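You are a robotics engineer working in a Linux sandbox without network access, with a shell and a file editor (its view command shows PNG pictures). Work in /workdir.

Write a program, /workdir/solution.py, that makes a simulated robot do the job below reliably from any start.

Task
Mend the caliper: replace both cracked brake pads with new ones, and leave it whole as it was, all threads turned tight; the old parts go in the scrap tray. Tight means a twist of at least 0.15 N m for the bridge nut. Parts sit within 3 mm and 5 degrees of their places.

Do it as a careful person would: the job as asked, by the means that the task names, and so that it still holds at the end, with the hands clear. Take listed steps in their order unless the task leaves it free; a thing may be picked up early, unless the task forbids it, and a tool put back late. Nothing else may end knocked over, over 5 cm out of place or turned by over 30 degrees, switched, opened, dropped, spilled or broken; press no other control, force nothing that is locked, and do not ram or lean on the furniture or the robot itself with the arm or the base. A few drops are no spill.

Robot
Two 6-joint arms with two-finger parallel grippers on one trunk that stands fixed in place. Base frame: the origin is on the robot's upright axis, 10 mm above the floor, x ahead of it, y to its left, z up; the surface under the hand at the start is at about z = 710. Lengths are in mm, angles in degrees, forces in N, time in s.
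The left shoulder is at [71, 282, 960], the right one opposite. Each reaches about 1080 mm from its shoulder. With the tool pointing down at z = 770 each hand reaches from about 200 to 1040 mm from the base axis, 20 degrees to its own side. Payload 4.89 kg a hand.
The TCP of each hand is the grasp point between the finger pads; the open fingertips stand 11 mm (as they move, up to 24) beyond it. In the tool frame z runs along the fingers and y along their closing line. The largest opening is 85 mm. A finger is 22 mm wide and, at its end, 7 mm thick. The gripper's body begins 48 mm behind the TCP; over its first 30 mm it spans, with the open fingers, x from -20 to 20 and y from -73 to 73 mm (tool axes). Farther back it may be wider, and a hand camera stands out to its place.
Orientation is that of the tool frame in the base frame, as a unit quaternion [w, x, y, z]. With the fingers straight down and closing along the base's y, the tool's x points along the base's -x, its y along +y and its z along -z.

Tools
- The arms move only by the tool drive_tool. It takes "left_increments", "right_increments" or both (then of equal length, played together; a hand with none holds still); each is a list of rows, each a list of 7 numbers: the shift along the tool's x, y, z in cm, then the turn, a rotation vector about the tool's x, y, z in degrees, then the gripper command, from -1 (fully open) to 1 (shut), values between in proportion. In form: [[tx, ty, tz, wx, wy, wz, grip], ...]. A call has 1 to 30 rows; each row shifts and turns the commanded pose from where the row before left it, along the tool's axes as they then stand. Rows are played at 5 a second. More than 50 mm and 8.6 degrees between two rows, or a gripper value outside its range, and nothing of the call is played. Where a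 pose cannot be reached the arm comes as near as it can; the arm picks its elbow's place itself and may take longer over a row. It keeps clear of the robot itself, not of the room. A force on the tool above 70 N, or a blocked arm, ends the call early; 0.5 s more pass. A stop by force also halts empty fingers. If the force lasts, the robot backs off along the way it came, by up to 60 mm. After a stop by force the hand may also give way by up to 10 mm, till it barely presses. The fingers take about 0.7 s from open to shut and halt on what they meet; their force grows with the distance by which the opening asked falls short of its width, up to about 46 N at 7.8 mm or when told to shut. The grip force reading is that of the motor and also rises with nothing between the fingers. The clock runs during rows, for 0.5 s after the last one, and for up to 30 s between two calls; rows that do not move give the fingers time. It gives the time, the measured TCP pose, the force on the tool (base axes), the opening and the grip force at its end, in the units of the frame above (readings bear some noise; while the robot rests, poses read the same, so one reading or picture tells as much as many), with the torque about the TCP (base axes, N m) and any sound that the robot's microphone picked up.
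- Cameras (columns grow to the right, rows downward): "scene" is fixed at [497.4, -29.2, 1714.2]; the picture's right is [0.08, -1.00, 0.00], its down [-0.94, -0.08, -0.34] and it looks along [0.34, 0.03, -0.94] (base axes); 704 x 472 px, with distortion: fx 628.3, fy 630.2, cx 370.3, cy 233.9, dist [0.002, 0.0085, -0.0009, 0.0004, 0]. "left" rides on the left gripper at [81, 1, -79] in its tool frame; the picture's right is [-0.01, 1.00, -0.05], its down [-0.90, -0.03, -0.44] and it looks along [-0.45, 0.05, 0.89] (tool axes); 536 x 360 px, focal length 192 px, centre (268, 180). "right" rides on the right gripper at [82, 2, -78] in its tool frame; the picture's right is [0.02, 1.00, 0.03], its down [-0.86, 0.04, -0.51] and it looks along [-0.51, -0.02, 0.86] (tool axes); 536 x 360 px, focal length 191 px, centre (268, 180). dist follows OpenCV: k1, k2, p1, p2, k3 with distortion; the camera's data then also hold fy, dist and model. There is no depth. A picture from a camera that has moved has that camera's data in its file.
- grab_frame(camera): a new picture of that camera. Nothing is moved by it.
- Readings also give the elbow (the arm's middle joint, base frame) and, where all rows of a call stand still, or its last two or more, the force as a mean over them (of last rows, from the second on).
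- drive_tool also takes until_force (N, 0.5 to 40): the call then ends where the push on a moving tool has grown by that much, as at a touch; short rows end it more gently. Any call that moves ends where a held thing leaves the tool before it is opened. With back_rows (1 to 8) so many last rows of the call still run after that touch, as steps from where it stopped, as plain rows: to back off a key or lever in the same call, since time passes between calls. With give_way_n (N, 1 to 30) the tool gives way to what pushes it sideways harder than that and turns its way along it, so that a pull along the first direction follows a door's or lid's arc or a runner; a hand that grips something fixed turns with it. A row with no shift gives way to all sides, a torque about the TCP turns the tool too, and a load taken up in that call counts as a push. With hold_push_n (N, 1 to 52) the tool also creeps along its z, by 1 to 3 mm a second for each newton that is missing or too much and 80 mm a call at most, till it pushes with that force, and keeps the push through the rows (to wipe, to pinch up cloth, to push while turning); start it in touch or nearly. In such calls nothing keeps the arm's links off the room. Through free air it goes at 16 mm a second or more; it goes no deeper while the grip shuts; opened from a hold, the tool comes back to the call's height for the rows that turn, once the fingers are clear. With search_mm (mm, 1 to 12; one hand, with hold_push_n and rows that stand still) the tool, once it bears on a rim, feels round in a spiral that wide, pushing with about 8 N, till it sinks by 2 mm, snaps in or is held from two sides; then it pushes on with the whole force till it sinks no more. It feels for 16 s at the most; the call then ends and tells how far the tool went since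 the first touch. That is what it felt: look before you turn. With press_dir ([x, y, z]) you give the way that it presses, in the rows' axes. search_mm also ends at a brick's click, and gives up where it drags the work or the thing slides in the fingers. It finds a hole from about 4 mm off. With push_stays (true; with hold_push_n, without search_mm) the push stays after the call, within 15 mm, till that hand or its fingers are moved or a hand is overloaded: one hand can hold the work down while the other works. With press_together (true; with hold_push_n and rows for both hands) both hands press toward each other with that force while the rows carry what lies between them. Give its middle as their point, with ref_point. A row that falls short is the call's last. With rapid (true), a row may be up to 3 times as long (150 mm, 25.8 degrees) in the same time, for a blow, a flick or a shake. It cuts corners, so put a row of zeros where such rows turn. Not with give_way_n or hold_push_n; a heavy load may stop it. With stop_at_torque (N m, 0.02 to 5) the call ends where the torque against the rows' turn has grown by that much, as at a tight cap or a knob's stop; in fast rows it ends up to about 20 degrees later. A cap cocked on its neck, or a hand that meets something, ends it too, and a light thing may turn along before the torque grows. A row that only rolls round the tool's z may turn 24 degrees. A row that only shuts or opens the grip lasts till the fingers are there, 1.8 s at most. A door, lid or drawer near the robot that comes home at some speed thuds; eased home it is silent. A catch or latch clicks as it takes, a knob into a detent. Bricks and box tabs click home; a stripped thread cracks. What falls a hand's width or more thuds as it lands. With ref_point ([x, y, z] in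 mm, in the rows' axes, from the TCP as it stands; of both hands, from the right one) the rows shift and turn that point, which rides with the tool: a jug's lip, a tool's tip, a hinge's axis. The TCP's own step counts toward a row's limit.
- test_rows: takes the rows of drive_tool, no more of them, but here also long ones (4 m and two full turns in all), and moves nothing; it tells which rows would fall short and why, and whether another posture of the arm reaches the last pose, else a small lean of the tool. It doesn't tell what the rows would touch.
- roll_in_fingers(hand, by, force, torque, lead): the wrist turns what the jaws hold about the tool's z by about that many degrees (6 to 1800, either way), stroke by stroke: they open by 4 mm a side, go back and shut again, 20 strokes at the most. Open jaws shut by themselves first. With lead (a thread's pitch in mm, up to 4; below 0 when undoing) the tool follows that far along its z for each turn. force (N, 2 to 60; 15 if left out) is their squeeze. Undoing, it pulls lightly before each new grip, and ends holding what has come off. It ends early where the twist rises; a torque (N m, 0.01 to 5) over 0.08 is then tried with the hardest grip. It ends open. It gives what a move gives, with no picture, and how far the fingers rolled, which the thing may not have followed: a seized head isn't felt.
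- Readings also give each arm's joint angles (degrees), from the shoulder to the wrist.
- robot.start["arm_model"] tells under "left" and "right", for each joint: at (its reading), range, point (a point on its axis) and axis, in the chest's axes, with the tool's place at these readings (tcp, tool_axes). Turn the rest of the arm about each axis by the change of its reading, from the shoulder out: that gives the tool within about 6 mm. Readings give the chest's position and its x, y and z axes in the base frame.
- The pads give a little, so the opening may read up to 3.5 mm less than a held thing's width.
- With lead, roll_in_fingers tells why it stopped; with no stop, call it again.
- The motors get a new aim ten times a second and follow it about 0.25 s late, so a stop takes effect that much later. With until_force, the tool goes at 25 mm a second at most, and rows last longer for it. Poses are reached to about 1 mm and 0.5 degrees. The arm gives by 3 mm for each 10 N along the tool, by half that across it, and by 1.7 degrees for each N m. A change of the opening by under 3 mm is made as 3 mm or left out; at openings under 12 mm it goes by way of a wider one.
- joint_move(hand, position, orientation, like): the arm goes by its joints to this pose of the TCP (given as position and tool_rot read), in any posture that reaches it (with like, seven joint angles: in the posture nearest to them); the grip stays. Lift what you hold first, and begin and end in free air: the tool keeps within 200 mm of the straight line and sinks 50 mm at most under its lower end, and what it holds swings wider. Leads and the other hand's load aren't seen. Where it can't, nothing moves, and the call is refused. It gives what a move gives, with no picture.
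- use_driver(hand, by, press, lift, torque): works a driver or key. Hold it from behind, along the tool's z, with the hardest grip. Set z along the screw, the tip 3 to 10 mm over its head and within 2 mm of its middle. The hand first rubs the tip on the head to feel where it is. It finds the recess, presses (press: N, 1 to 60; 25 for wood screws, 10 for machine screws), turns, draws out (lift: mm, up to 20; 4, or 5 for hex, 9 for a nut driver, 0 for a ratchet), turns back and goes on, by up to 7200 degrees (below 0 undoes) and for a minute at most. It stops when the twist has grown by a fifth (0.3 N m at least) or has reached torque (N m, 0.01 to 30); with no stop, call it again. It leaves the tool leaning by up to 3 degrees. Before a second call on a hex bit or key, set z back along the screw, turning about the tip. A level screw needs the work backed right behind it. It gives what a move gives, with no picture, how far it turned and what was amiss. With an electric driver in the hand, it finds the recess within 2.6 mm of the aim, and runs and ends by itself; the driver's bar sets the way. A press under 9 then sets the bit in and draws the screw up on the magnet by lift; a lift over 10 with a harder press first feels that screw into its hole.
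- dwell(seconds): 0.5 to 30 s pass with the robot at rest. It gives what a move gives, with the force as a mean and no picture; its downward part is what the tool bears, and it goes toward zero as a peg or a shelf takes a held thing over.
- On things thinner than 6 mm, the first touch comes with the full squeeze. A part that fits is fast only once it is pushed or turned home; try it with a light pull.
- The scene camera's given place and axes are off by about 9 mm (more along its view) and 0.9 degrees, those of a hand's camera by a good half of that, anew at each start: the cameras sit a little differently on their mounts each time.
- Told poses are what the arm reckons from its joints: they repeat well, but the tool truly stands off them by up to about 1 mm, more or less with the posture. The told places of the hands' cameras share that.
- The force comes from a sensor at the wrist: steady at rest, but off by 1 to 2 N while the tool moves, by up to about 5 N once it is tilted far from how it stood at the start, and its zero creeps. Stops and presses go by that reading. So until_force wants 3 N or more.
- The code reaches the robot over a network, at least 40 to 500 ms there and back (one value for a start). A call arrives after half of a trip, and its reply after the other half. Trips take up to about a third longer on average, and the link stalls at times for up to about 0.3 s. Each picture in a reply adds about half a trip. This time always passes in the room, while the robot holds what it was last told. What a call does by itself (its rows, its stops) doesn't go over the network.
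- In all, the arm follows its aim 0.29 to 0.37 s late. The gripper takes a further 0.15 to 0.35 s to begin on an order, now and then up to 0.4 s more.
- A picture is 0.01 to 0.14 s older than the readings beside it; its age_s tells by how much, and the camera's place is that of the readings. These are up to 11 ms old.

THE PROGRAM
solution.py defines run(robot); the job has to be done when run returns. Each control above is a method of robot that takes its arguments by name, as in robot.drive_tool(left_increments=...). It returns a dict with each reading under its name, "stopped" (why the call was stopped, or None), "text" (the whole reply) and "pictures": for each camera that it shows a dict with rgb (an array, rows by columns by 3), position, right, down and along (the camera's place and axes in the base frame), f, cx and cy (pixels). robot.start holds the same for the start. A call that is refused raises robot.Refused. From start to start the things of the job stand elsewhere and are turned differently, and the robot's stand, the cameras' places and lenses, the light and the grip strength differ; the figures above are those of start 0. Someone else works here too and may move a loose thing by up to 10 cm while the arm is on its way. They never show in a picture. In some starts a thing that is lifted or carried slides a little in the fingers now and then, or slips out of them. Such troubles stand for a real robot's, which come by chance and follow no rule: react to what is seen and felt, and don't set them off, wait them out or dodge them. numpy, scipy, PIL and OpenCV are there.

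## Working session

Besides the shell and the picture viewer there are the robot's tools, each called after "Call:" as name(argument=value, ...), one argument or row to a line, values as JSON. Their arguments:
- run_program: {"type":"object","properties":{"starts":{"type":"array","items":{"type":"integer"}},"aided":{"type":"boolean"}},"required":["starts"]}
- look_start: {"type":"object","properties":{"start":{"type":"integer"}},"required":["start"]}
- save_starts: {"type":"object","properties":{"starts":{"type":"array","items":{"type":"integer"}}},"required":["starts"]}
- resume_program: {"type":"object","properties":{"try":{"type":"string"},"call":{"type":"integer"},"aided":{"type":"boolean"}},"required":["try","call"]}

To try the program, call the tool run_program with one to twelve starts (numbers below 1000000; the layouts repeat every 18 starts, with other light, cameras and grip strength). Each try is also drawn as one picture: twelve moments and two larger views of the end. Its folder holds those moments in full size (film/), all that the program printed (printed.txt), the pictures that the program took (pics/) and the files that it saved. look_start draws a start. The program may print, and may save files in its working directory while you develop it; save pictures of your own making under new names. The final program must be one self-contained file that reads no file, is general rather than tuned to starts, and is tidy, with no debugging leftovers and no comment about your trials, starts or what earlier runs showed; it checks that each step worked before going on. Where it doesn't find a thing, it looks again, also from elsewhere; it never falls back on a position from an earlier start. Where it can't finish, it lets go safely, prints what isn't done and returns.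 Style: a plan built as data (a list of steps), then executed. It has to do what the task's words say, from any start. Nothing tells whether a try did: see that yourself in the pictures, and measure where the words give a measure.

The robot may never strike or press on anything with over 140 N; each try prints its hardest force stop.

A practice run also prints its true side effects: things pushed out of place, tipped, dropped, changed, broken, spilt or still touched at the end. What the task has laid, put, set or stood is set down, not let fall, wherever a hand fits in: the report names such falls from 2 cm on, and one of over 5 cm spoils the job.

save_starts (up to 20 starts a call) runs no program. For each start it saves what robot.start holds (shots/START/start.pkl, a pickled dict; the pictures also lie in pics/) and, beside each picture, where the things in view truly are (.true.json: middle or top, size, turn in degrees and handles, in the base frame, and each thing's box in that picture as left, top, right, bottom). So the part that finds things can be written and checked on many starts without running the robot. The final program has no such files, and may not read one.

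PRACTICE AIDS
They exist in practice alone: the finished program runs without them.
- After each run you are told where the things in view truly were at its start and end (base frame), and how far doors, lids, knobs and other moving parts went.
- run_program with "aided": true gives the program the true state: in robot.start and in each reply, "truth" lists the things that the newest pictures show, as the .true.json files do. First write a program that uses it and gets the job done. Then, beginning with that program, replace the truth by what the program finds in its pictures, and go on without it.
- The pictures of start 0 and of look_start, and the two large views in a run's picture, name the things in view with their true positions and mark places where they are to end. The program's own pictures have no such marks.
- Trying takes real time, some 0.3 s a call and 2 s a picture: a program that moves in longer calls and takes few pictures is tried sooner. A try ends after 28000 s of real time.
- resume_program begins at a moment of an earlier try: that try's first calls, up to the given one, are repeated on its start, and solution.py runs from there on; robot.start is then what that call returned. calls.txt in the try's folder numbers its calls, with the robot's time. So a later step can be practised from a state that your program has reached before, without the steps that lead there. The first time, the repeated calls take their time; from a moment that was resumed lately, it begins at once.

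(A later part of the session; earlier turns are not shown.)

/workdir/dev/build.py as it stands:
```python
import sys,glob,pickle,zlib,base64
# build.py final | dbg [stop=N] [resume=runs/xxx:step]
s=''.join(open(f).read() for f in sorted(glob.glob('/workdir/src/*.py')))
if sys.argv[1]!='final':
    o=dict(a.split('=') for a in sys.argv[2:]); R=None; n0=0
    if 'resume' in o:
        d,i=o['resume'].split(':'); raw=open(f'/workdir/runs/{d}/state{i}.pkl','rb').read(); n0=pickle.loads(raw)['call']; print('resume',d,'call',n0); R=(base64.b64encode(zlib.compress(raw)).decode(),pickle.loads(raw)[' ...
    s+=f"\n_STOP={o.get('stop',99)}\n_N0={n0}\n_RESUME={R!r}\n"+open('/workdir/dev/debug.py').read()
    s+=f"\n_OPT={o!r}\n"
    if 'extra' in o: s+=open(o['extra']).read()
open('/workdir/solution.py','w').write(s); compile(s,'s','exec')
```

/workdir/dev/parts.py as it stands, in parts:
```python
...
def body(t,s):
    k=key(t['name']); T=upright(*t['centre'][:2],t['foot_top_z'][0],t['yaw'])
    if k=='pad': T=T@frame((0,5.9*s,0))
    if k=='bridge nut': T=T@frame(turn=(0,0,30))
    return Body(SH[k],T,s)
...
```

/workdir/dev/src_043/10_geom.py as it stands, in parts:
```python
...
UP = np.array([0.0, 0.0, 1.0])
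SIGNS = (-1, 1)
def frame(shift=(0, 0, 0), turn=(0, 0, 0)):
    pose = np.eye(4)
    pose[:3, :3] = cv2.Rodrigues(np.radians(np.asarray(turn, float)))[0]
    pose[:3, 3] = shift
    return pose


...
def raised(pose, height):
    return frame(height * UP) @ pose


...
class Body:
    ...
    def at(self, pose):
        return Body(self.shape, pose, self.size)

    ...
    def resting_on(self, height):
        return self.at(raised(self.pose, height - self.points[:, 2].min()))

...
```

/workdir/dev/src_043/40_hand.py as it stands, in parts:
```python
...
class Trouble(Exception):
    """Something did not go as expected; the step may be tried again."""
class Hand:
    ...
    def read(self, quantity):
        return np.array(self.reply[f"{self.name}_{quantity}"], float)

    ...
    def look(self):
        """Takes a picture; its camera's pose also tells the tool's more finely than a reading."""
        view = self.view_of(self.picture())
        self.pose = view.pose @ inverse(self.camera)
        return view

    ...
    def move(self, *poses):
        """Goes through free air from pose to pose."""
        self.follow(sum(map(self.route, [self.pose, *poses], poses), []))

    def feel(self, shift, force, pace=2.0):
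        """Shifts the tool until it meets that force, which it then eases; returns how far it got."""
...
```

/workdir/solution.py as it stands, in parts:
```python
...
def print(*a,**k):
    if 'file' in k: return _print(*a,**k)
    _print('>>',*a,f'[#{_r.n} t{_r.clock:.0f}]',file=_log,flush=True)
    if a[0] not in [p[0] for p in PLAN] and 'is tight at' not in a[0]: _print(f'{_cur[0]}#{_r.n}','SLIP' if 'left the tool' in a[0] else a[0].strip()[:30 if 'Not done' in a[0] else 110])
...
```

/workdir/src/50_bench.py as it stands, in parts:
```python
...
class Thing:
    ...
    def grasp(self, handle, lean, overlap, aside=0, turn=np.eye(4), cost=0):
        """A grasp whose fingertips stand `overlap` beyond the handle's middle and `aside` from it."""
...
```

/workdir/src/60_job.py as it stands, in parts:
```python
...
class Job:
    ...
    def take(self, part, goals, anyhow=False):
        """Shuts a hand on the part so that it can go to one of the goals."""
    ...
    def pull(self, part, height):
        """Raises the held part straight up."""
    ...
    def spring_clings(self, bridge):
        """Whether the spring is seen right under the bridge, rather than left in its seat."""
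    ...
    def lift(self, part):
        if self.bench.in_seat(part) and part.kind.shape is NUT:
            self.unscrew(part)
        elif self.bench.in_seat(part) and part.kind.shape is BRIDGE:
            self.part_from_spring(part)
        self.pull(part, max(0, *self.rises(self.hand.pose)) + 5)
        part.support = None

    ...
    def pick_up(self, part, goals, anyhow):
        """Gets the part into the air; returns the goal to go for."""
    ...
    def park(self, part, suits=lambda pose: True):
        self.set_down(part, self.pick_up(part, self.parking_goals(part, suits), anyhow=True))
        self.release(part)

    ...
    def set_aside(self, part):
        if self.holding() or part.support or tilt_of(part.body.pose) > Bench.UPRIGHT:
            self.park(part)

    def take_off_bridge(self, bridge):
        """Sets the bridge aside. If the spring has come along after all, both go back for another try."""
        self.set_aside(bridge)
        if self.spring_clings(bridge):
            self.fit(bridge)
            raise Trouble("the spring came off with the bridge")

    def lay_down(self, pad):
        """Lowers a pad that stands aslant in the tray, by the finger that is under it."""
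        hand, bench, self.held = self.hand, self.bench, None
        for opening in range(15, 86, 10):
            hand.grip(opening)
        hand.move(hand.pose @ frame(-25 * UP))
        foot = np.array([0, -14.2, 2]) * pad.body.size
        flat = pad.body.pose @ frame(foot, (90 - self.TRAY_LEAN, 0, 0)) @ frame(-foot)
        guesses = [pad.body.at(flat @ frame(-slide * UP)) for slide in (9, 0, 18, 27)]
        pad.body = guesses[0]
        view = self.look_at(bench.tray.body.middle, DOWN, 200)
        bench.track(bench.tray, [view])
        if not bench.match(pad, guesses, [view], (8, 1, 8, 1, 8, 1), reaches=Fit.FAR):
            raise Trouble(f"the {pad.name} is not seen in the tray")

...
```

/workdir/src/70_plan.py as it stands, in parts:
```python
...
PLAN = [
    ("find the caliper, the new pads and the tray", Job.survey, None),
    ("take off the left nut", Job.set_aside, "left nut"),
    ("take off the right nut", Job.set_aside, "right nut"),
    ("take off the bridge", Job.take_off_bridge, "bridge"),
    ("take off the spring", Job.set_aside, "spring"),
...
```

```bash
cd /workdir && grep "clings\|>>" runs/048_start229/log.txt | sed 's/  clings //; s/True/T/; s/False/F/' | tr '\n' '|' | cut -c1-3500; echo; grep -n "clings" runs/048_start229/log.txt | sed -n '2p;$p'; awk 'NR>=48 && NR<=85' runs/048_start229/log.txt | cut -c1-150
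```

```text
>> take off the bridge again [#174 t421]|T 0.95 0.79|>>   the spring came off with the bridge [#192 t457]|T 0.95 0.81|T 0.95 0.84|T 0.94 0.81|T 0.94 0.83|T 0.93 0.85|T 0.9 0.85|T 0.91 0.8|T 0.96 0.82|T 0.92 0.79|T 0.88 0.8|T 0.88 0.78|T 0.91 0.79|T 0.89 0.82|T 0.89 0.79|T 0.9 0.84|T 0.92 0.67|T 0.9 0.77|T 0.91 0.71|T 0.91 0.79|T 0.89 0.77|T 0.95 0.81|>>   the spring came off with the bridge [#277 t626]|T 0.98 0.77|T 0.98 0.8|T 0.97 0.8|T 0.97 0.74|T 0.96 0.72|T 0.98 0.82|T 0.98 0.82|T 0.98 0.67|T 0.98 0.88|T 0.99 0.83|T 0.98 0.88|T 0.99 0.81|T 0.99 0.83|T 0.98 0.82|T 0.97 0.73|T 0.98 0.79|T 0.82 0.93|T 0.82 0.94|F 0.66 0.83|T 0.98 0.82|>>   the spring came off with the bridge [#384 t930]|T 0.91 0.91|T 0.91 0.87|T 0.9 0.88|T 0.95 0.88|T 0.89 0.84|T 0.91 0.87|T 0.94 0.85|T 0.95 0.85|T 0.94 0.85|T 0.9 0.83|T 0.91 0.82|T 0.94 0.83|T 0.96 0.76|T 0.94 0.82|T 0.94 0.79|T 0.91 0.78|T 0.93 0.79|T 0.95 0.78|T 0.93 0.89|T 0.87 0.7|T 0.99 0.88|>>   the spring came off with the bridge [#492 t1234]|T 0.98 0.76|T 0.98 0.86|T 0.99 0.8|T 0.99 0.79|T 0.98 0.8|T 0.99 0.8|T 0.99 0.78|T 0.99 0.77|T 0.98 0.8|T 0.92 0.87|T 0.75 0.77|F 0.76 0.91|T 0.95 0.81|>>   the spring came off with the bridge [#584 t1507]|T 0.95 0.79|T 0.94 0.8|T 0.96 0.75|T 0.95 0.84|T 0.96 0.79|T 0.94 0.81|T 0.96 0.85|T 0.91 0.88|T 0.97 0.87|T 0.94 0.86|T 0.96 0.84|T 0.94 0.78|T 0.9 0.85|T 0.8 0.75|T 0.81 0.78|T 0.73 0.74|T 0.77 0.65|T 0.82 0.68|T 0.84 0.73|T 0.78 0.85|F 0.2 0.69|>> take off the spring [#675 t1761]|>> scrap the near cracked pad [#723 t1965]|>> scrap the far cracked pad [#748 t2022]|>> fit the far new pad [#774 t2084]|>> fit the near new pad [#792 t2130]|>> fit the spring [#809 t2170]|>> fit the bridge [#825 t2204]|>> put on the left nut [#842 t2242]|>> tighten the left nut [#866 t2287]|>>   the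 left nut is tight at 0.54 N m [#905 t2397]|>> put on the right nut [#905 t2397]|>> tighten the right nut [#924 t2436]|>>   the right nut is tight at 0.50 N m [#963 t2546]|>> take the hands clear [#963 t2546]|>> The caliper is mended. [#964 t2552]|

41:  clings True 0.95 0.81
509:  clings False 0.2 0.69
  #218 t523 l n6 d[0. 0. 0.] wz0 g0  p [713.2, 145.7, 839.2] F [-0.3, -0.5, -2.0] Mz -0.05 w 14.1 92.8 
  clings True 0.93 0.85
  #220 t526 l n6 d[0. 0. 0.] wz0 g0  p [713.4, 144.7, 838.8] F [-1.7, 0.1, -1.7] Mz -0.05 w 14.1 93.2 
  clings True 0.9 0.85
  #222 t529 l n6 d[0. 0. 0.] wz0 g0  p [713.3, 145.2, 838.4] F [-1.3, 0.2, -1.3] Mz -0.04 w 14.1 92.9 
  clings True 0.91 0.8
  #224 t532 l n6 d[0. 0. 0.] wz0 g0  p [712.8, 145.6, 838.3] F [-0.5, 0.0, -1.6] Mz -0.05 w 14.1 93.2 
  clings True 0.96 0.82
  #226 t535 l n6 d[0. 0. 0.] wz0 g0  p [713.4, 144.9, 838.7] F [-1.1, 0.1, -0.9] Mz -0.02 w 14.1 92.6 
  clings True 0.92 0.79
  #228 t538 l n6 d[0. 0. 0.] wz0 g0  p [713.2, 144.8, 838.4] F [-0.7, -0.2, -1.7] Mz -0.04 w 14.1 92.8 
  clings True 0.88 0.8
  #230 t540 l n6 d[0. 0. 0.] wz0 g0  p [712.9, 145.2, 838.6] F [-0.1, -0.2, -2.5] Mz -0.08 w 14.1 92.9 
  clings True 0.88 0.78
  #232 t543 l n6 d[0. 0. 0.] wz0 g0  p [713.0, 145.2, 838.9] F [-0.3, 0.0, -2.2] Mz -0.07 w 14.1 92.9 
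  clings True 0.91 0.79
  #234 t546 l n6 d[0. 0. 0.] wz0 g0  p [713.6, 144.8, 838.7] F [-0.6, -0.7, -2.2] Mz -0.04 w 14.1 92.8 
  clings True 0.89 0.82
  #236 t549 l n6 d[0. 0. 0.] wz0 g0  p [713.3, 144.8, 838.5] F [-0.3, -0.2, -2.0] Mz -0.04 w 14.1 93.2 
  clings True 0.89 0.79
  #238 t552 l n6 d[0. 0. 0.] wz0 g0  p [713.2, 145.6, 838.9] F [-1.2, -0.1, -1.5] Mz -0.03 w 14.1 92.1 
  clings True 0.9 0.84
  #240 t555 l n6 d[0. 0. 0.] wz0 g0  p [712.8, 145.3, 838.7] F [-0.4, -0.7, -1.5] Mz -0.06 w 14.1 92.7 
  clings True 0.92 0.67
  #242 t558 l n6 d[0. 0. 0.] wz0 g0  p [713.2, 145.1, 839.0] F [-0.9, -0.5, -1.6] Mz -0.02 w 14.1 92.6 
  clings True 0.9 0.77
  #244 t561 l n6 d[0. 0. 0.] wz0 g0  p [713.5, 144.9, 838.5] F [-1.4, -0.8, -2.1] Mz -0.04 w 14.1 92.7 
  clings True 0.91 0.71
  #246 t564 l n6 d[0. 0. 0.] wz0 g0  p [713.1, 145.4, 838.2] F [0.1, 0.0, -2.2] Mz -0.11 w 14.1 92.7 
  clings True 0.91 0.79
  #248 t567 l n6 d[0. 0. 0.] wz0 g0  p [713.1, 145.2, 838.4] F [-0.3, 0.3, -1.9] Mz -0.07 w 14.1 92.6 
  clings True 0.89 0.77
  #250 t570 l n6 d[0. 0. 0.] wz0 g0  p [713.5, 144.9, 838.7] F [0.3, -0.4, -2.5] Mz -0.03 w 14.1 92.4 
  #251 t572 l n5 d[ -0.1  -0.  -16.4] wz0 g0 {'until_force': 30} p [713.0, 145.8, 855.6] F [-0.2, -1.2, -2.3] Mz -0.02 w 14.1 92.2 
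  #252 t578 l n29 d[95.4 20.  91.5] wz180 g0  p [561.2, 140.1, 762.4] F [-0.8, -0.4, -1.2] Mz -0.01 w 14.1 92.5 
  m12 check_grasp bridge v[253] ok [0.97] [ 0.4  0.1  0.6 -0.2 -0.1  0.1] err [-1.  -0.5 -0.2] yaw 0.2 tilt 0.5/1 0.0s
  #254 t581 l n3 d[-0.4 -0.9  6.7] wz0 g0  p [560.3, 139.5, 755.7] F [-1.0, -1.2, -0.9] Mz -0.01 w 14.1 93.0 
  #255 t582 l n6 d[ 0.  0. 11.] wz0 g0 {'until_force': 4} p [560.5, 139.2, 752.2] F [-1.1, -0.7, -0.8] Mz -0.02 w 14.1 92.5 stopped in row 5 (left han
```

```bash
cd /workdir; ls runs | grep -c . ; ls -d runs/041* runs/042*
```

```text
167
runs/041_start201
runs/041_start202
runs/041_start207
runs/042_start202
runs/042_start207
runs/042_start43
runs/042_start53
```

```bash
cd /workdir && cat > dev/x_cling.py <<'EOF'
def _tz(job,tag):
    job.hand.look(); r=_r.truth
    _print(tag,_r.n,[(t['name'][-6:],t['centre'],t['tilt']) for t in r if 'centre' in t and ('spring' in t['name'] or t['name'].endswith('bridge'))],job.hand.read('ft_force'),job.hand.read('width'))
def _exp(job,spring):
    br=job.bench.things['bridge']
    job.take(br,[(0,br.body.pose)]); hand=job.hand; flat=br.body.pose
    for roll,force in ((20,4),(20,8),(20,14),(25,20)):
        job.pull(br,10)
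        hand.move(raised(flat@frame(turn=(roll,0,0)),12)@job.grasp.tool); _tz(job,'rolled')
        got=hand.feel(-14*UP,force,1); _tz(job,f'pressed {force} {got:.1f}')
        hand.move(raised(hand.pose,6),raised(flat,12)@job.grasp.tool); _tz(job,'up')
        if not job.spring_clings(br) : pass
        z=[t['centre'][2] for t in _r.truth if 'centre' in t and 'spring' in t['name']]
        if z and z[0]<720: break
        hand.feel(-14*UP,4)
PLAN[4]=(PLAN[4][0],_exp,'spring')
EOF
python dev/build.py dbg stop=5 resume=046_start229:4 extra=dev/x_cling.py
```

```text
resume 046_start229 call 172
```

Call:
resume_program(
  try="046_start229",
  call=172,
  aided=true,
)

```text
start 229: the program ran to its end; ended at 472 s after 32 calls; force stops 0; side effects: caliper bridge is still touched; picture: runs/049_start229/film.png
truly, at the start (base frame, mm): new brake pad middle [643.0, 454.0, 755.0], turned 119.0 degrees; new brake pad middle [588.0, 552.0, 755.0], turned 119.0 degrees; pad spring middle [714.0, 147.0, 788.0], turned -81.0 degrees; caliper bridge middle [714.0, 147.0, 798.0], turned -81.0 degrees; bridge nut middle [703.0, 214.0, 801.0], turned -81.0 degrees; bridge nut middle [725.0, 79.0, 801.0], turned -81.0 degrees; cracked brake pad middle [734.0, 150.0, 767.0], turned -81.0 degrees; cracked brake pad middle [694.0, 143.0, 767.0], turned 99.0 degrees; scrap tray top [710.0, -171.0, 716.0], turned -79.0 degrees; scrap tray middle [710.0, -171.0, 731.0], turned -79.0 degrees; pad rack middle [615.0, 502.0, 724.0], turned -61.0 degrees; brake caliper middle [714.0, 147.0, 761.0], turned -81.0 degrees; leaflet middle [909.0, 306.0, 842.0], turned -81.0 degrees; socket wrench middle [912.0, 15.0, 776.0], turned -129.0 degrees
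truly, at the end (base frame, mm): new brake pad middle [643.0, 454.0, 755.0], turned 119.0 degrees; new brake pad middle [588.0, 552.0, 755.0], turned 119.0 degrees; pad spring middle [560.0, 141.0, 718.0], turned -80.0 degrees; caliper bridge middle [561.0, 141.0, 739.0], turned -80.0 degrees; bridge nut middle [601.0, 301.0, 717.0], turned 40.0 degrees; bridge nut middle [702.0, -20.0, 717.0], turned 100.0 degrees; cracked brake pad middle [734.0, 150.0, 767.0], turned -81.0 degrees; cracked brake pad middle [694.0, 143.0, 767.0], turned 99.0 degrees; scrap tray top [710.0, -171.0, 716.0], turned -79.0 degrees; brake caliper middle [714.0, 147.0, 761.0], turned -81.0 degrees; scrap tray middle [710.0, -171.0, 731.0], turned -79.0 degrees; pad rack middle [615.0, 502.0, 724.0], turned -61.0 degrees; socket wrench middle [912.0, 15.0, 776.0], turned -129.0 degrees; wrench stand middle [912.0, 15.0, 724.0], turned -129.0 degrees; leaflet middle [909.0, 306.0, 842.0], turned -81.0 degrees
rolled 185 [('spring', [559.0, 141.0, 729.0], 20), ('bridge', [556.0, 140.0, 738.0], 20)] [-0.6 -0.9 -3.2] 14.1
pressed 4 8.7 189 [('spring', [562.0, 141.0, 718.0], 0), ('bridge', [557.0, 140.0, 730.0], 20)] [-1.1 -0.5 -1.6] 14.1
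up 191 [('spring', [561.0, 141.0, 725.0], 22), ('bridge', [560.0, 141.0, 739.0], 0)] [-0.6 -0.7 -1.8] 14.1
rolled 198 [('spring', [560.0, 141.0, 718.0], 0), ('bridge', [556.0, 140.0, 739.0], 20)] [-1.2 -1.3 -1.4] 14.1
pressed 8 8.9 201 [('spring', [560.0, 141.0, 718.0], 0), ('bridge', [557.0, 140.0, 730.0], 20)] [-1.1 -1.6 -0.5] 14.1
up 203 [('spring', [560.0, 141.0, 718.0], 0), ('bridge', [561.0, 141.0, 739.0], 0)] [-1.2 -1.2 -1.7] 14.1
15#204 The caliper is mended.
```

```bash
cd /workdir && python - <<'EOF'
p='src/60_job.py'; s=open(p).read()
old=s[s.index('    def take_off_bridge(self, bridge):'):s.index('    def lay_down(self, pad):')]
new='''    def peel(self, bridge):
        """Leaves the spring on the bench top by pressing its edge down there, with the bridge held aslant."""
        spring, level = self.bench.things["spring"], bridge.body.pose
        aslant = self.pick_up(bridge, [(0, level @ frame(4 * UP, (22 * s, 0, 0))) for s in SIGNS], anyhow=False)
        for _ in range(3):
            self.hand.move(raised(aslant, 8) @ self.grasp.tool)
            self.hand.feel(-12 * UP, 4, pace=1)
        spring.body, spring.support = spring.body.at(level).resting_on(self.bench.height), None
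        self.lift(bridge)

    def take_off_bridge(self, bridge):
        self.set_aside(bridge)
        if self.spring_clings(bridge):
            self.peel(bridge)
            self.park(bridge)
            if self.spring_clings(bridge):
                raise Trouble("the spring clings to the bridge")

'''
s=s.replace(old,new); open(p,'w').write(s)
EOF
cat > dev/x_cling.py <<'EOF'
PLAN.insert(4,("take off the bridge again",Job.take_off_bridge,"bridge"))
EOF
python dev/build.py dbg resume=046_start229:4 extra=dev/x_cling.py
```

```text
resume 046_start229 call 172
```

Call:
resume_program(
  try="046_start229",
  call=172,
  aided=true,
)

```text
start 229: the program ran to its end; ended at 1059 s after 268 calls; force stops 0; side effects: none; picture: runs/050_start229/film.png
truly, at the start (base frame, mm): new brake pad middle [643.0, 454.0, 755.0], turned 119.0 degrees; new brake pad middle [588.0, 552.0, 755.0], turned 119.0 degrees; pad spring middle [714.0, 147.0, 788.0], turned -81.0 degrees; caliper bridge middle [714.0, 147.0, 798.0], turned -81.0 degrees; bridge nut middle [703.0, 214.0, 801.0], turned -81.0 degrees; bridge nut middle [725.0, 79.0, 801.0], turned -81.0 degrees; cracked brake pad middle [734.0, 150.0, 767.0], turned -81.0 degrees; cracked brake pad middle [694.0, 143.0, 767.0], turned 99.0 degrees; scrap tray top [710.0, -171.0, 716.0], turned -79.0 degrees; scrap tray middle [710.0, -171.0, 731.0], turned -79.0 degrees; pad rack middle [615.0, 502.0, 724.0], turned -61.0 degrees; brake caliper middle [714.0, 147.0, 761.0], turned -81.0 degrees; leaflet middle [909.0, 306.0, 842.0], turned -81.0 degrees; socket wrench middle [912.0, 15.0, 776.0], turned -129.0 degrees
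truly, at the end (base frame, mm): new brake pad middle [694.0, 143.0, 767.0], turned 99.0 degrees; new brake pad middle [733.0, 150.0, 767.0], turned -80.0 degrees; pad spring middle [714.0, 147.0, 788.0], turned -80.0 degrees; caliper bridge middle [713.0, 146.0, 798.0], turned -80.0 degrees; bridge nut middle [703.0, 214.0, 801.0], turned 62.0 degrees; bridge nut middle [725.0, 79.0, 801.0], turned 179.0 degrees; cracked brake pad middle [722.0, -224.0, 725.0], turned -170.0 degrees; cracked brake pad middle [706.0, -141.0, 725.0], turned -169.0 degrees; scrap tray top [710.0, -169.0, 716.0], turned -79.0 degrees; pad rack middle [615.0, 502.0, 724.0], turned -61.0 degrees
16#440 The caliper is mended.
```

```bash
cd /workdir && sed -n 1,48p runs/050_start229/log.txt | cut -c1-150; grep "spring" runs/050_start229/log.txt | cut -c1-150 | head
```

```text
>> take off the bridge again [#174 t421]
  clings True 0.93 0.81
  #176 t426 l n11 d[-61.5  -5.9 -77. ] wz-0 g25  p [563.9, 77.8, 863.4] F [-0.6, -0.6, 0.9] Mz -0.03 w 24.9 0.0 
  m1 track bridge v[177] ok [1.0] [ 0.3 -0.3  0.6 -0.   0.   0. ] err [-1.2 -0.9  0.9] yaw 0.3 tilt 0.0/0 0.0s
  #178 t430 l n11 d[61.9  5.9 78.3] wz-0 g25  p [559.9, 140.2, 785.2] F [-0.8, -1.2, 0.5] Mz -0.01 w 25.3 0.5 
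  m2 track bridge v[177, 179] ok [0.98] [-0.2  0.2 -0.5  0.  -0.  -0. ] err [-1.1 -0.6  0.5] yaw 0.3 tilt 0.0/0 0.1s
  #180 t432 l n4 d[-0.1  0.2 10.5] wz0 g25  p [559.6, 140.3, 774.9] F [-0.8, -1.0, 0.4] Mz -0.03 w 24.9 0.1 
  #181 t436 l n11 d[ 0.  0. 22.] wz0 g25 {'until_force': 5} p [559.9, 140.2, 753.1] F [-0.4, -1.0, 1.0] Mz 0.0 w 25.3 0.2 
  #182 t438 l n3 d[0. 0. 0.] wz0 g0  p [559.8, 140.2, 752.9] F [-0.4, -0.9, 0.3] Mz 0.02 w 14.1 92.8 
  #183 t439 l n2 d[-0.  0. -5.] wz0 g0 {'until_force': 30} p [560.0, 140.5, 756.8] F [-0.8, -1.4, -1.2] Mz -0.03 w 14.1 93.6 
  #184 t442 l n7 d[  0.1 -13.9  -6. ] wz0 g0  p [545.1, 137.4, 762.4] F [-0.4, -0.6, -2.9] Mz 0.01 w 14.1 92.6 
  #185 t445 l n12 d[-0.  -4.5 11.1] wz0 g0 {'until_force': 4} p [545.2, 138.4, 754.1] F [-0.6, -0.6, -2.1] Mz 0.03 w 14.1 92.9 stopped in row 12 (left
  #186 t446 l n2 d[0. 0. 0.] wz0 g0  p [545.3, 138.4, 754.4] F [-0.6, -0.2, -1.7] Mz 0.01 w 14.1 92.8 
  #187 t448 l n3 d[ 0.   2.9 -7.2] wz0 g0  p [545.0, 138.0, 762.0] F [-1.1, -1.0, -2.6] Mz 0.02 w 14.1 92.7 
  #188 t451 l n12 d[-0.  -4.5 11.1] wz0 g0 {'until_force': 4} p [544.9, 137.6, 754.2] F [-1.1, -0.8, -1.8] Mz 0.02 w 14.1 92.4 stopped in row 11 (left
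  #189 t452 l n2 d[0. 0. 0.] wz0 g0  p [545.0, 137.7, 754.0] F [-0.8, -0.9, -0.8] Mz 0.01 w 14.1 92.7 
  #190 t453 l n1 d[ 0.   0.1 -0.2] wz0 g0  p [545.0, 137.7, 754.4] F [-1.2, -0.9, -1.9] Mz 0.02 w 14.1 92.8 
  #191 t455 l n3 d[ 0.   3.  -7.5] wz0 g0  p [545.1, 137.4, 762.3] F [-1.4, -0.9, -2.7] Mz 0.02 w 14.1 92.3 
  #192 t458 l n12 d[-0.  -4.5 11.1] wz0 g0 {'until_force': 4} p [544.7, 137.5, 754.3] F [-0.8, -0.6, -1.5] Mz 0.04 w 14.1 93.0 stopped in row 12 (left
  #193 t460 l n2 d[0. 0. 0.] wz0 g0  p [544.7, 137.6, 754.1] F [-1.0, -0.6, -0.9] Mz 0.03 w 14.1 92.3 
  #194 t461 l n1 d[ 0.   0.1 -0.2] wz0 g0  p [544.7, 137.6, 754.1] F [-0.9, -0.4, -0.7] Mz 0.01 w 14.1 93.1 
  #195 t463 l n4 d[  0.    5.9 -14.7] wz0 g0 {'until_force': 30} p [545.0, 137.6, 770.1] F [-1.7, -0.9, -2.1] Mz 0.0 w 14.1 93.0 
  #196 t470 l n20 d[200.2  27.5  12.1] wz-0 g0  p [540.1, 339.6, 763.7] F [-1.3, -0.8, -1.2] Mz -0.02 w 14.1 92.6 
  m3 check_grasp bridge v[197] ok [0.97] [-0.4 -0.  -0.   0.2  0.5  0.1] err [-0.7 -0.1  0.3] yaw 0.2 tilt 0.3/0 0.0s
  #198 t472 l n3 d[0.1 0.8 7.2] wz-0 g0  p [540.7, 340.0, 756.9] F [-1.1, -0.9, -0.6] Mz -0.01 w 14.1 92.7 
  #199 t474 l n6 d[ 0.1  0.  11. ] wz0 g0 {'until_force': 4} p [540.3, 339.8, 751.9] F [-1.2, -0.5, 0.0] Mz -0.01 w 14.1 92.9 stopped in row 6 (left h
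  #200 t475 l n2 d[0. 0. 0.] wz0 g0  p [540.3, 339.8, 751.8] F [-1.6, -1.4, 0.6] Mz -0.01 w 14.1 92.8 
  #201 t477 l n3 d[0. 0. 0.] wz0 g25  p [540.3, 339.8, 751.8] F [-1.4, -1.0, 1.3] Mz -0.01 w 24.9 0.0 
  #202 t479 l n5 d[ -0.3   0.  -35. ] wz-0 g25  p [540.4, 339.9, 786.1] F [-1.5, -0.7, 0.1] Mz -0.03 w 25.3 0.1 
  m4 track bridge v[203] ok [0.96] [-0.2  0.1  0.  -0.   0.   0. ] err [-0.9 -0.8  0.1] yaw 0.3 tilt 0.0/0 0.0s
  clings False 0.2 0.92
>> take off the spring [#204 t479]
>> scrap the near cracked pad [#204 t479]
  #205 t485 l n17 d[-282.7  113.3  -76.4] wz-0 g18  p [698.7, 80.1, 863.2] F [-1.0, -0.1, 0.6] Mz -0.02 w 18.1 0.1 
  m5 track caliper v[206] ok [0.95] [-0.  -0.1  0.   0.   0.  -0. ] err [-1.1 -1.6  0.2] yaw 0.4 tilt 0.0/0 0.1s
  m6 track near old pad v[206] ok [0.98] [-0.  -0.   0.8  0.   0.   0. ] err [-1.1 -0.9  1. ] yaw 0.4 tilt 0.0/0 0.0s
  #207 t489 l n9 d[61.8 -1.4 19.1] wz0 g18  p [687.3, 140.8, 844.0] F [-0.5, -0.6, 0.8] Mz -0.02 w 18.1 0.0 
  m7 track near old pad v[206, 208] ok [0.95] [ 0.1 -0.1  0.   0.   0.  -0. ] err [-1.  -0.7  1.1] yaw 0.4 tilt 0.0/0 0.1s
  #209 t491 l n4 d[ 0.3  0.  10. ] wz0 g18  p [687.0, 141.0, 834.0] F [-1.2, -0.7, 0.7] Mz -0.01 w 18.1 0.2 
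  #210 t494 l n11 d[ 0. -0. 22.] wz0 g18 {'until_force': 5} p [687.8, 141.3, 812.0] F [-0.9, -1.1, 1.1] Mz 0.0 w 18.1 0.2 
  #211 t496 l n3 d[0. 0. 0.] wz0 g0  p [687.6, 141.2, 812.1] F [-0.8, -0.9, 1.3] Mz -0.02 w 4.8 90.9 
  #212 t501 l n18 d[ -0.    0.  -69.2] wz0 g0 {'until_force': 30} p [687.4, 141.2, 880.1] F [-1.4, -1.2, -2.3] Mz -0.04 w 4.8 90.4 
  #213 t502 l n1 d[ 0.  -0.   0.8] wz0 g0  p [687.4, 141.5, 879.8] F [-1.5, -1.0, -2.4] Mz -0.04 w 4.8 90.1 
  #214 t508 l n26 d[-119.7 -123.6  156.1] wz-92 g0  p [698.1, -117.6, 796.8] F [-2.6, 0.6, -2.7] Mz 0.22 w 4.8 90.1 
  m8 check_grasp near old pad v[215] ok [0.93] [-0.1  0.3 -0.4  0.2  0.3  0.2] err [-1.3 -0.5  0.6] yaw 0.5 tilt 42.1/42 0.0s
  m9 track tray v[215] ok [0.8] [-0.1  0.7 -0.4  0.   0.   0.3] err [ 0.1 -0.3 -0. ] yaw 0.5 tilt 0.0/0 0.0s
  #216 t511 l n3 d[-1.7  4.4  4.5] wz-0 g0  p [699.8, -116.7, 790.3] F [-2.6, 0.1, -1.5] Mz 0.23 w 4.8 90.1 
  #217 t513 l n6 d[-0.   7.5  8.4] wz0 g0 {'until_force': 4} p [700.1, -116.9, 785.2] F [-1.7, -0.7, 0.1] Mz 0.22 w 4.8 90.2 stopped in row 6 (left ha
>> take off the spring [#204 t479]
>> fit the spring [#291 t687]
  m33 track spring v[293] ok [0.97] [ 1.  -1.  -0.1  0.  -0.  -0.4] err [-0.8 -0.7  0. ] yaw -0.1 tilt 0.0/0 0.0s
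  m34 track spring v[293, 295] ok [0.95] [-0.1  0.1 -0.5  0.  -0.  -0. ] err [-0.7 -0.6 -0.5] yaw -0.1 tilt 0.0/0 0.1s
  m35 check_grasp spring v[301] ok [0.98] [-0.2  0.  -0.3  0.1 -0.1 -0. ] err [-0.9 -0.4  0.1] yaw 0.4 tilt 0.2/0 0.0s
  m38 track spring v[307] ok [0.96] [-0.3  0.   0.3 -0.  -0.  -0. ] err [-1.2 -1.4 -0.1] yaw 0.4 tilt 0.0/0 0.0s
```

```bash
cd /workdir && python dev/build.py final && wc solution.py && awk 'length>120{print FILENAME": "FNR}' solution.py; python -m pyflakes solution.py 2>&1 | head; python - <<'EOF'
import ast,re,collections
s=open('/workdir/solution.py').read(); t=ast.parse(s)
names={n.name for n in ast.walk(t) if isinstance(n,(ast.FunctionDef,ast.ClassDef))}|{n.id for n in ast.walk(t) if isinstance(n,ast.Name) and isinstance(n.ctx,ast.Store)}|{n.attr for n in ast.walk(t) if isinstance(n,ast.Attribute) and isinstance(n.ctx,ast.Store)}
c=collections.Counter(re.findall(r'\w+',s)); print('unused:',[n for n in names if c[n]<2])
print(re.findall(r'truth|pickle|open\(|sleep|dwell|debug|trial[s ]|start \d',s))
EOF
cp solution.py dev/final_051.py
```

```text
 1835 10715 92403 solution.py
python3.13: No module named pyflakes
unused: ['run']
['trial ']
```

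Call:
run_program(
  starts=[300],
)

```text
start 300: the program ran to its end; ended at 945 s after 439 calls; force stops 0; side effects: none; picture: runs/051_start300/film.png
truly, at the start (base frame, mm): new brake pad middle [635.0, 253.0, 754.0], turned 95.0 degrees; new brake pad middle [624.0, 366.0, 754.0], turned 95.0 degrees; pad spring middle [773.0, -12.0, 787.0], turned -81.0 degrees; caliper bridge middle [773.0, -12.0, 797.0], turned -81.0 degrees; bridge nut middle [763.0, 56.0, 800.0], turned -81.0 degrees; bridge nut middle [783.0, -80.0, 800.0], turned -81.0 degrees; cracked brake pad middle [793.0, -9.0, 766.0], turned -81.0 degrees; cracked brake pad middle [753.0, -15.0, 766.0], turned 99.0 degrees; scrap tray top [685.0, -351.0, 714.0], turned -83.0 degrees; pad rack middle [629.0, 309.0, 722.0], turned -85.0 degrees; scrap tray middle [685.0, -351.0, 728.0], turned -83.0 degrees; socket wrench middle [868.0, -289.0, 775.0], turned -124.0 degrees; brake caliper middle [773.0, -12.0, 760.0], turned -81.0 degrees; wrench stand middle [868.0, -289.0, 723.0], turned -124.0 degrees
truly, at the end (base frame, mm): new brake pad middle [753.0, -15.0, 766.0], turned 98.0 degrees; new brake pad middle [794.0, -9.0, 766.0], turned -81.0 degrees; pad spring middle [773.0, -12.0, 787.0], turned -82.0 degrees; caliper bridge middle [774.0, -12.0, 796.0], turned -81.0 degrees; bridge nut middle [763.0, 56.0, 800.0], turned -107.0 degrees; bridge nut middle [783.0, -80.0, 800.0], turned -161.0 degrees; cracked brake pad middle [691.0, -398.0, 723.0], turned -173.0 degrees; cracked brake pad middle [683.0, -318.0, 723.0], turned -173.0 degrees; scrap tray top [685.0, -350.0, 714.0], turned -83.0 degrees; scrap tray middle [685.0, -350.0, 728.0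], turned -83.0 degrees; pad rack middle [629.0, 309.0, 722.0], turned -85.0 degrees
find the caliper, the new pads and the tray
take off the left nut
take off the right nut
take off the bridge
take off the spring
scrap the near cracked pad
scrap the far cracked pad
fit the far new pad
fit the near new pad
fit the spring
fit the bridge
put on the left nut
tighten the left nut
  the left nut is tight at 0.52 N m
put on the right nut
tighten the right nut
  the right nut is tight at 0.30 N m
take the hands clear
The caliper is mended.
```

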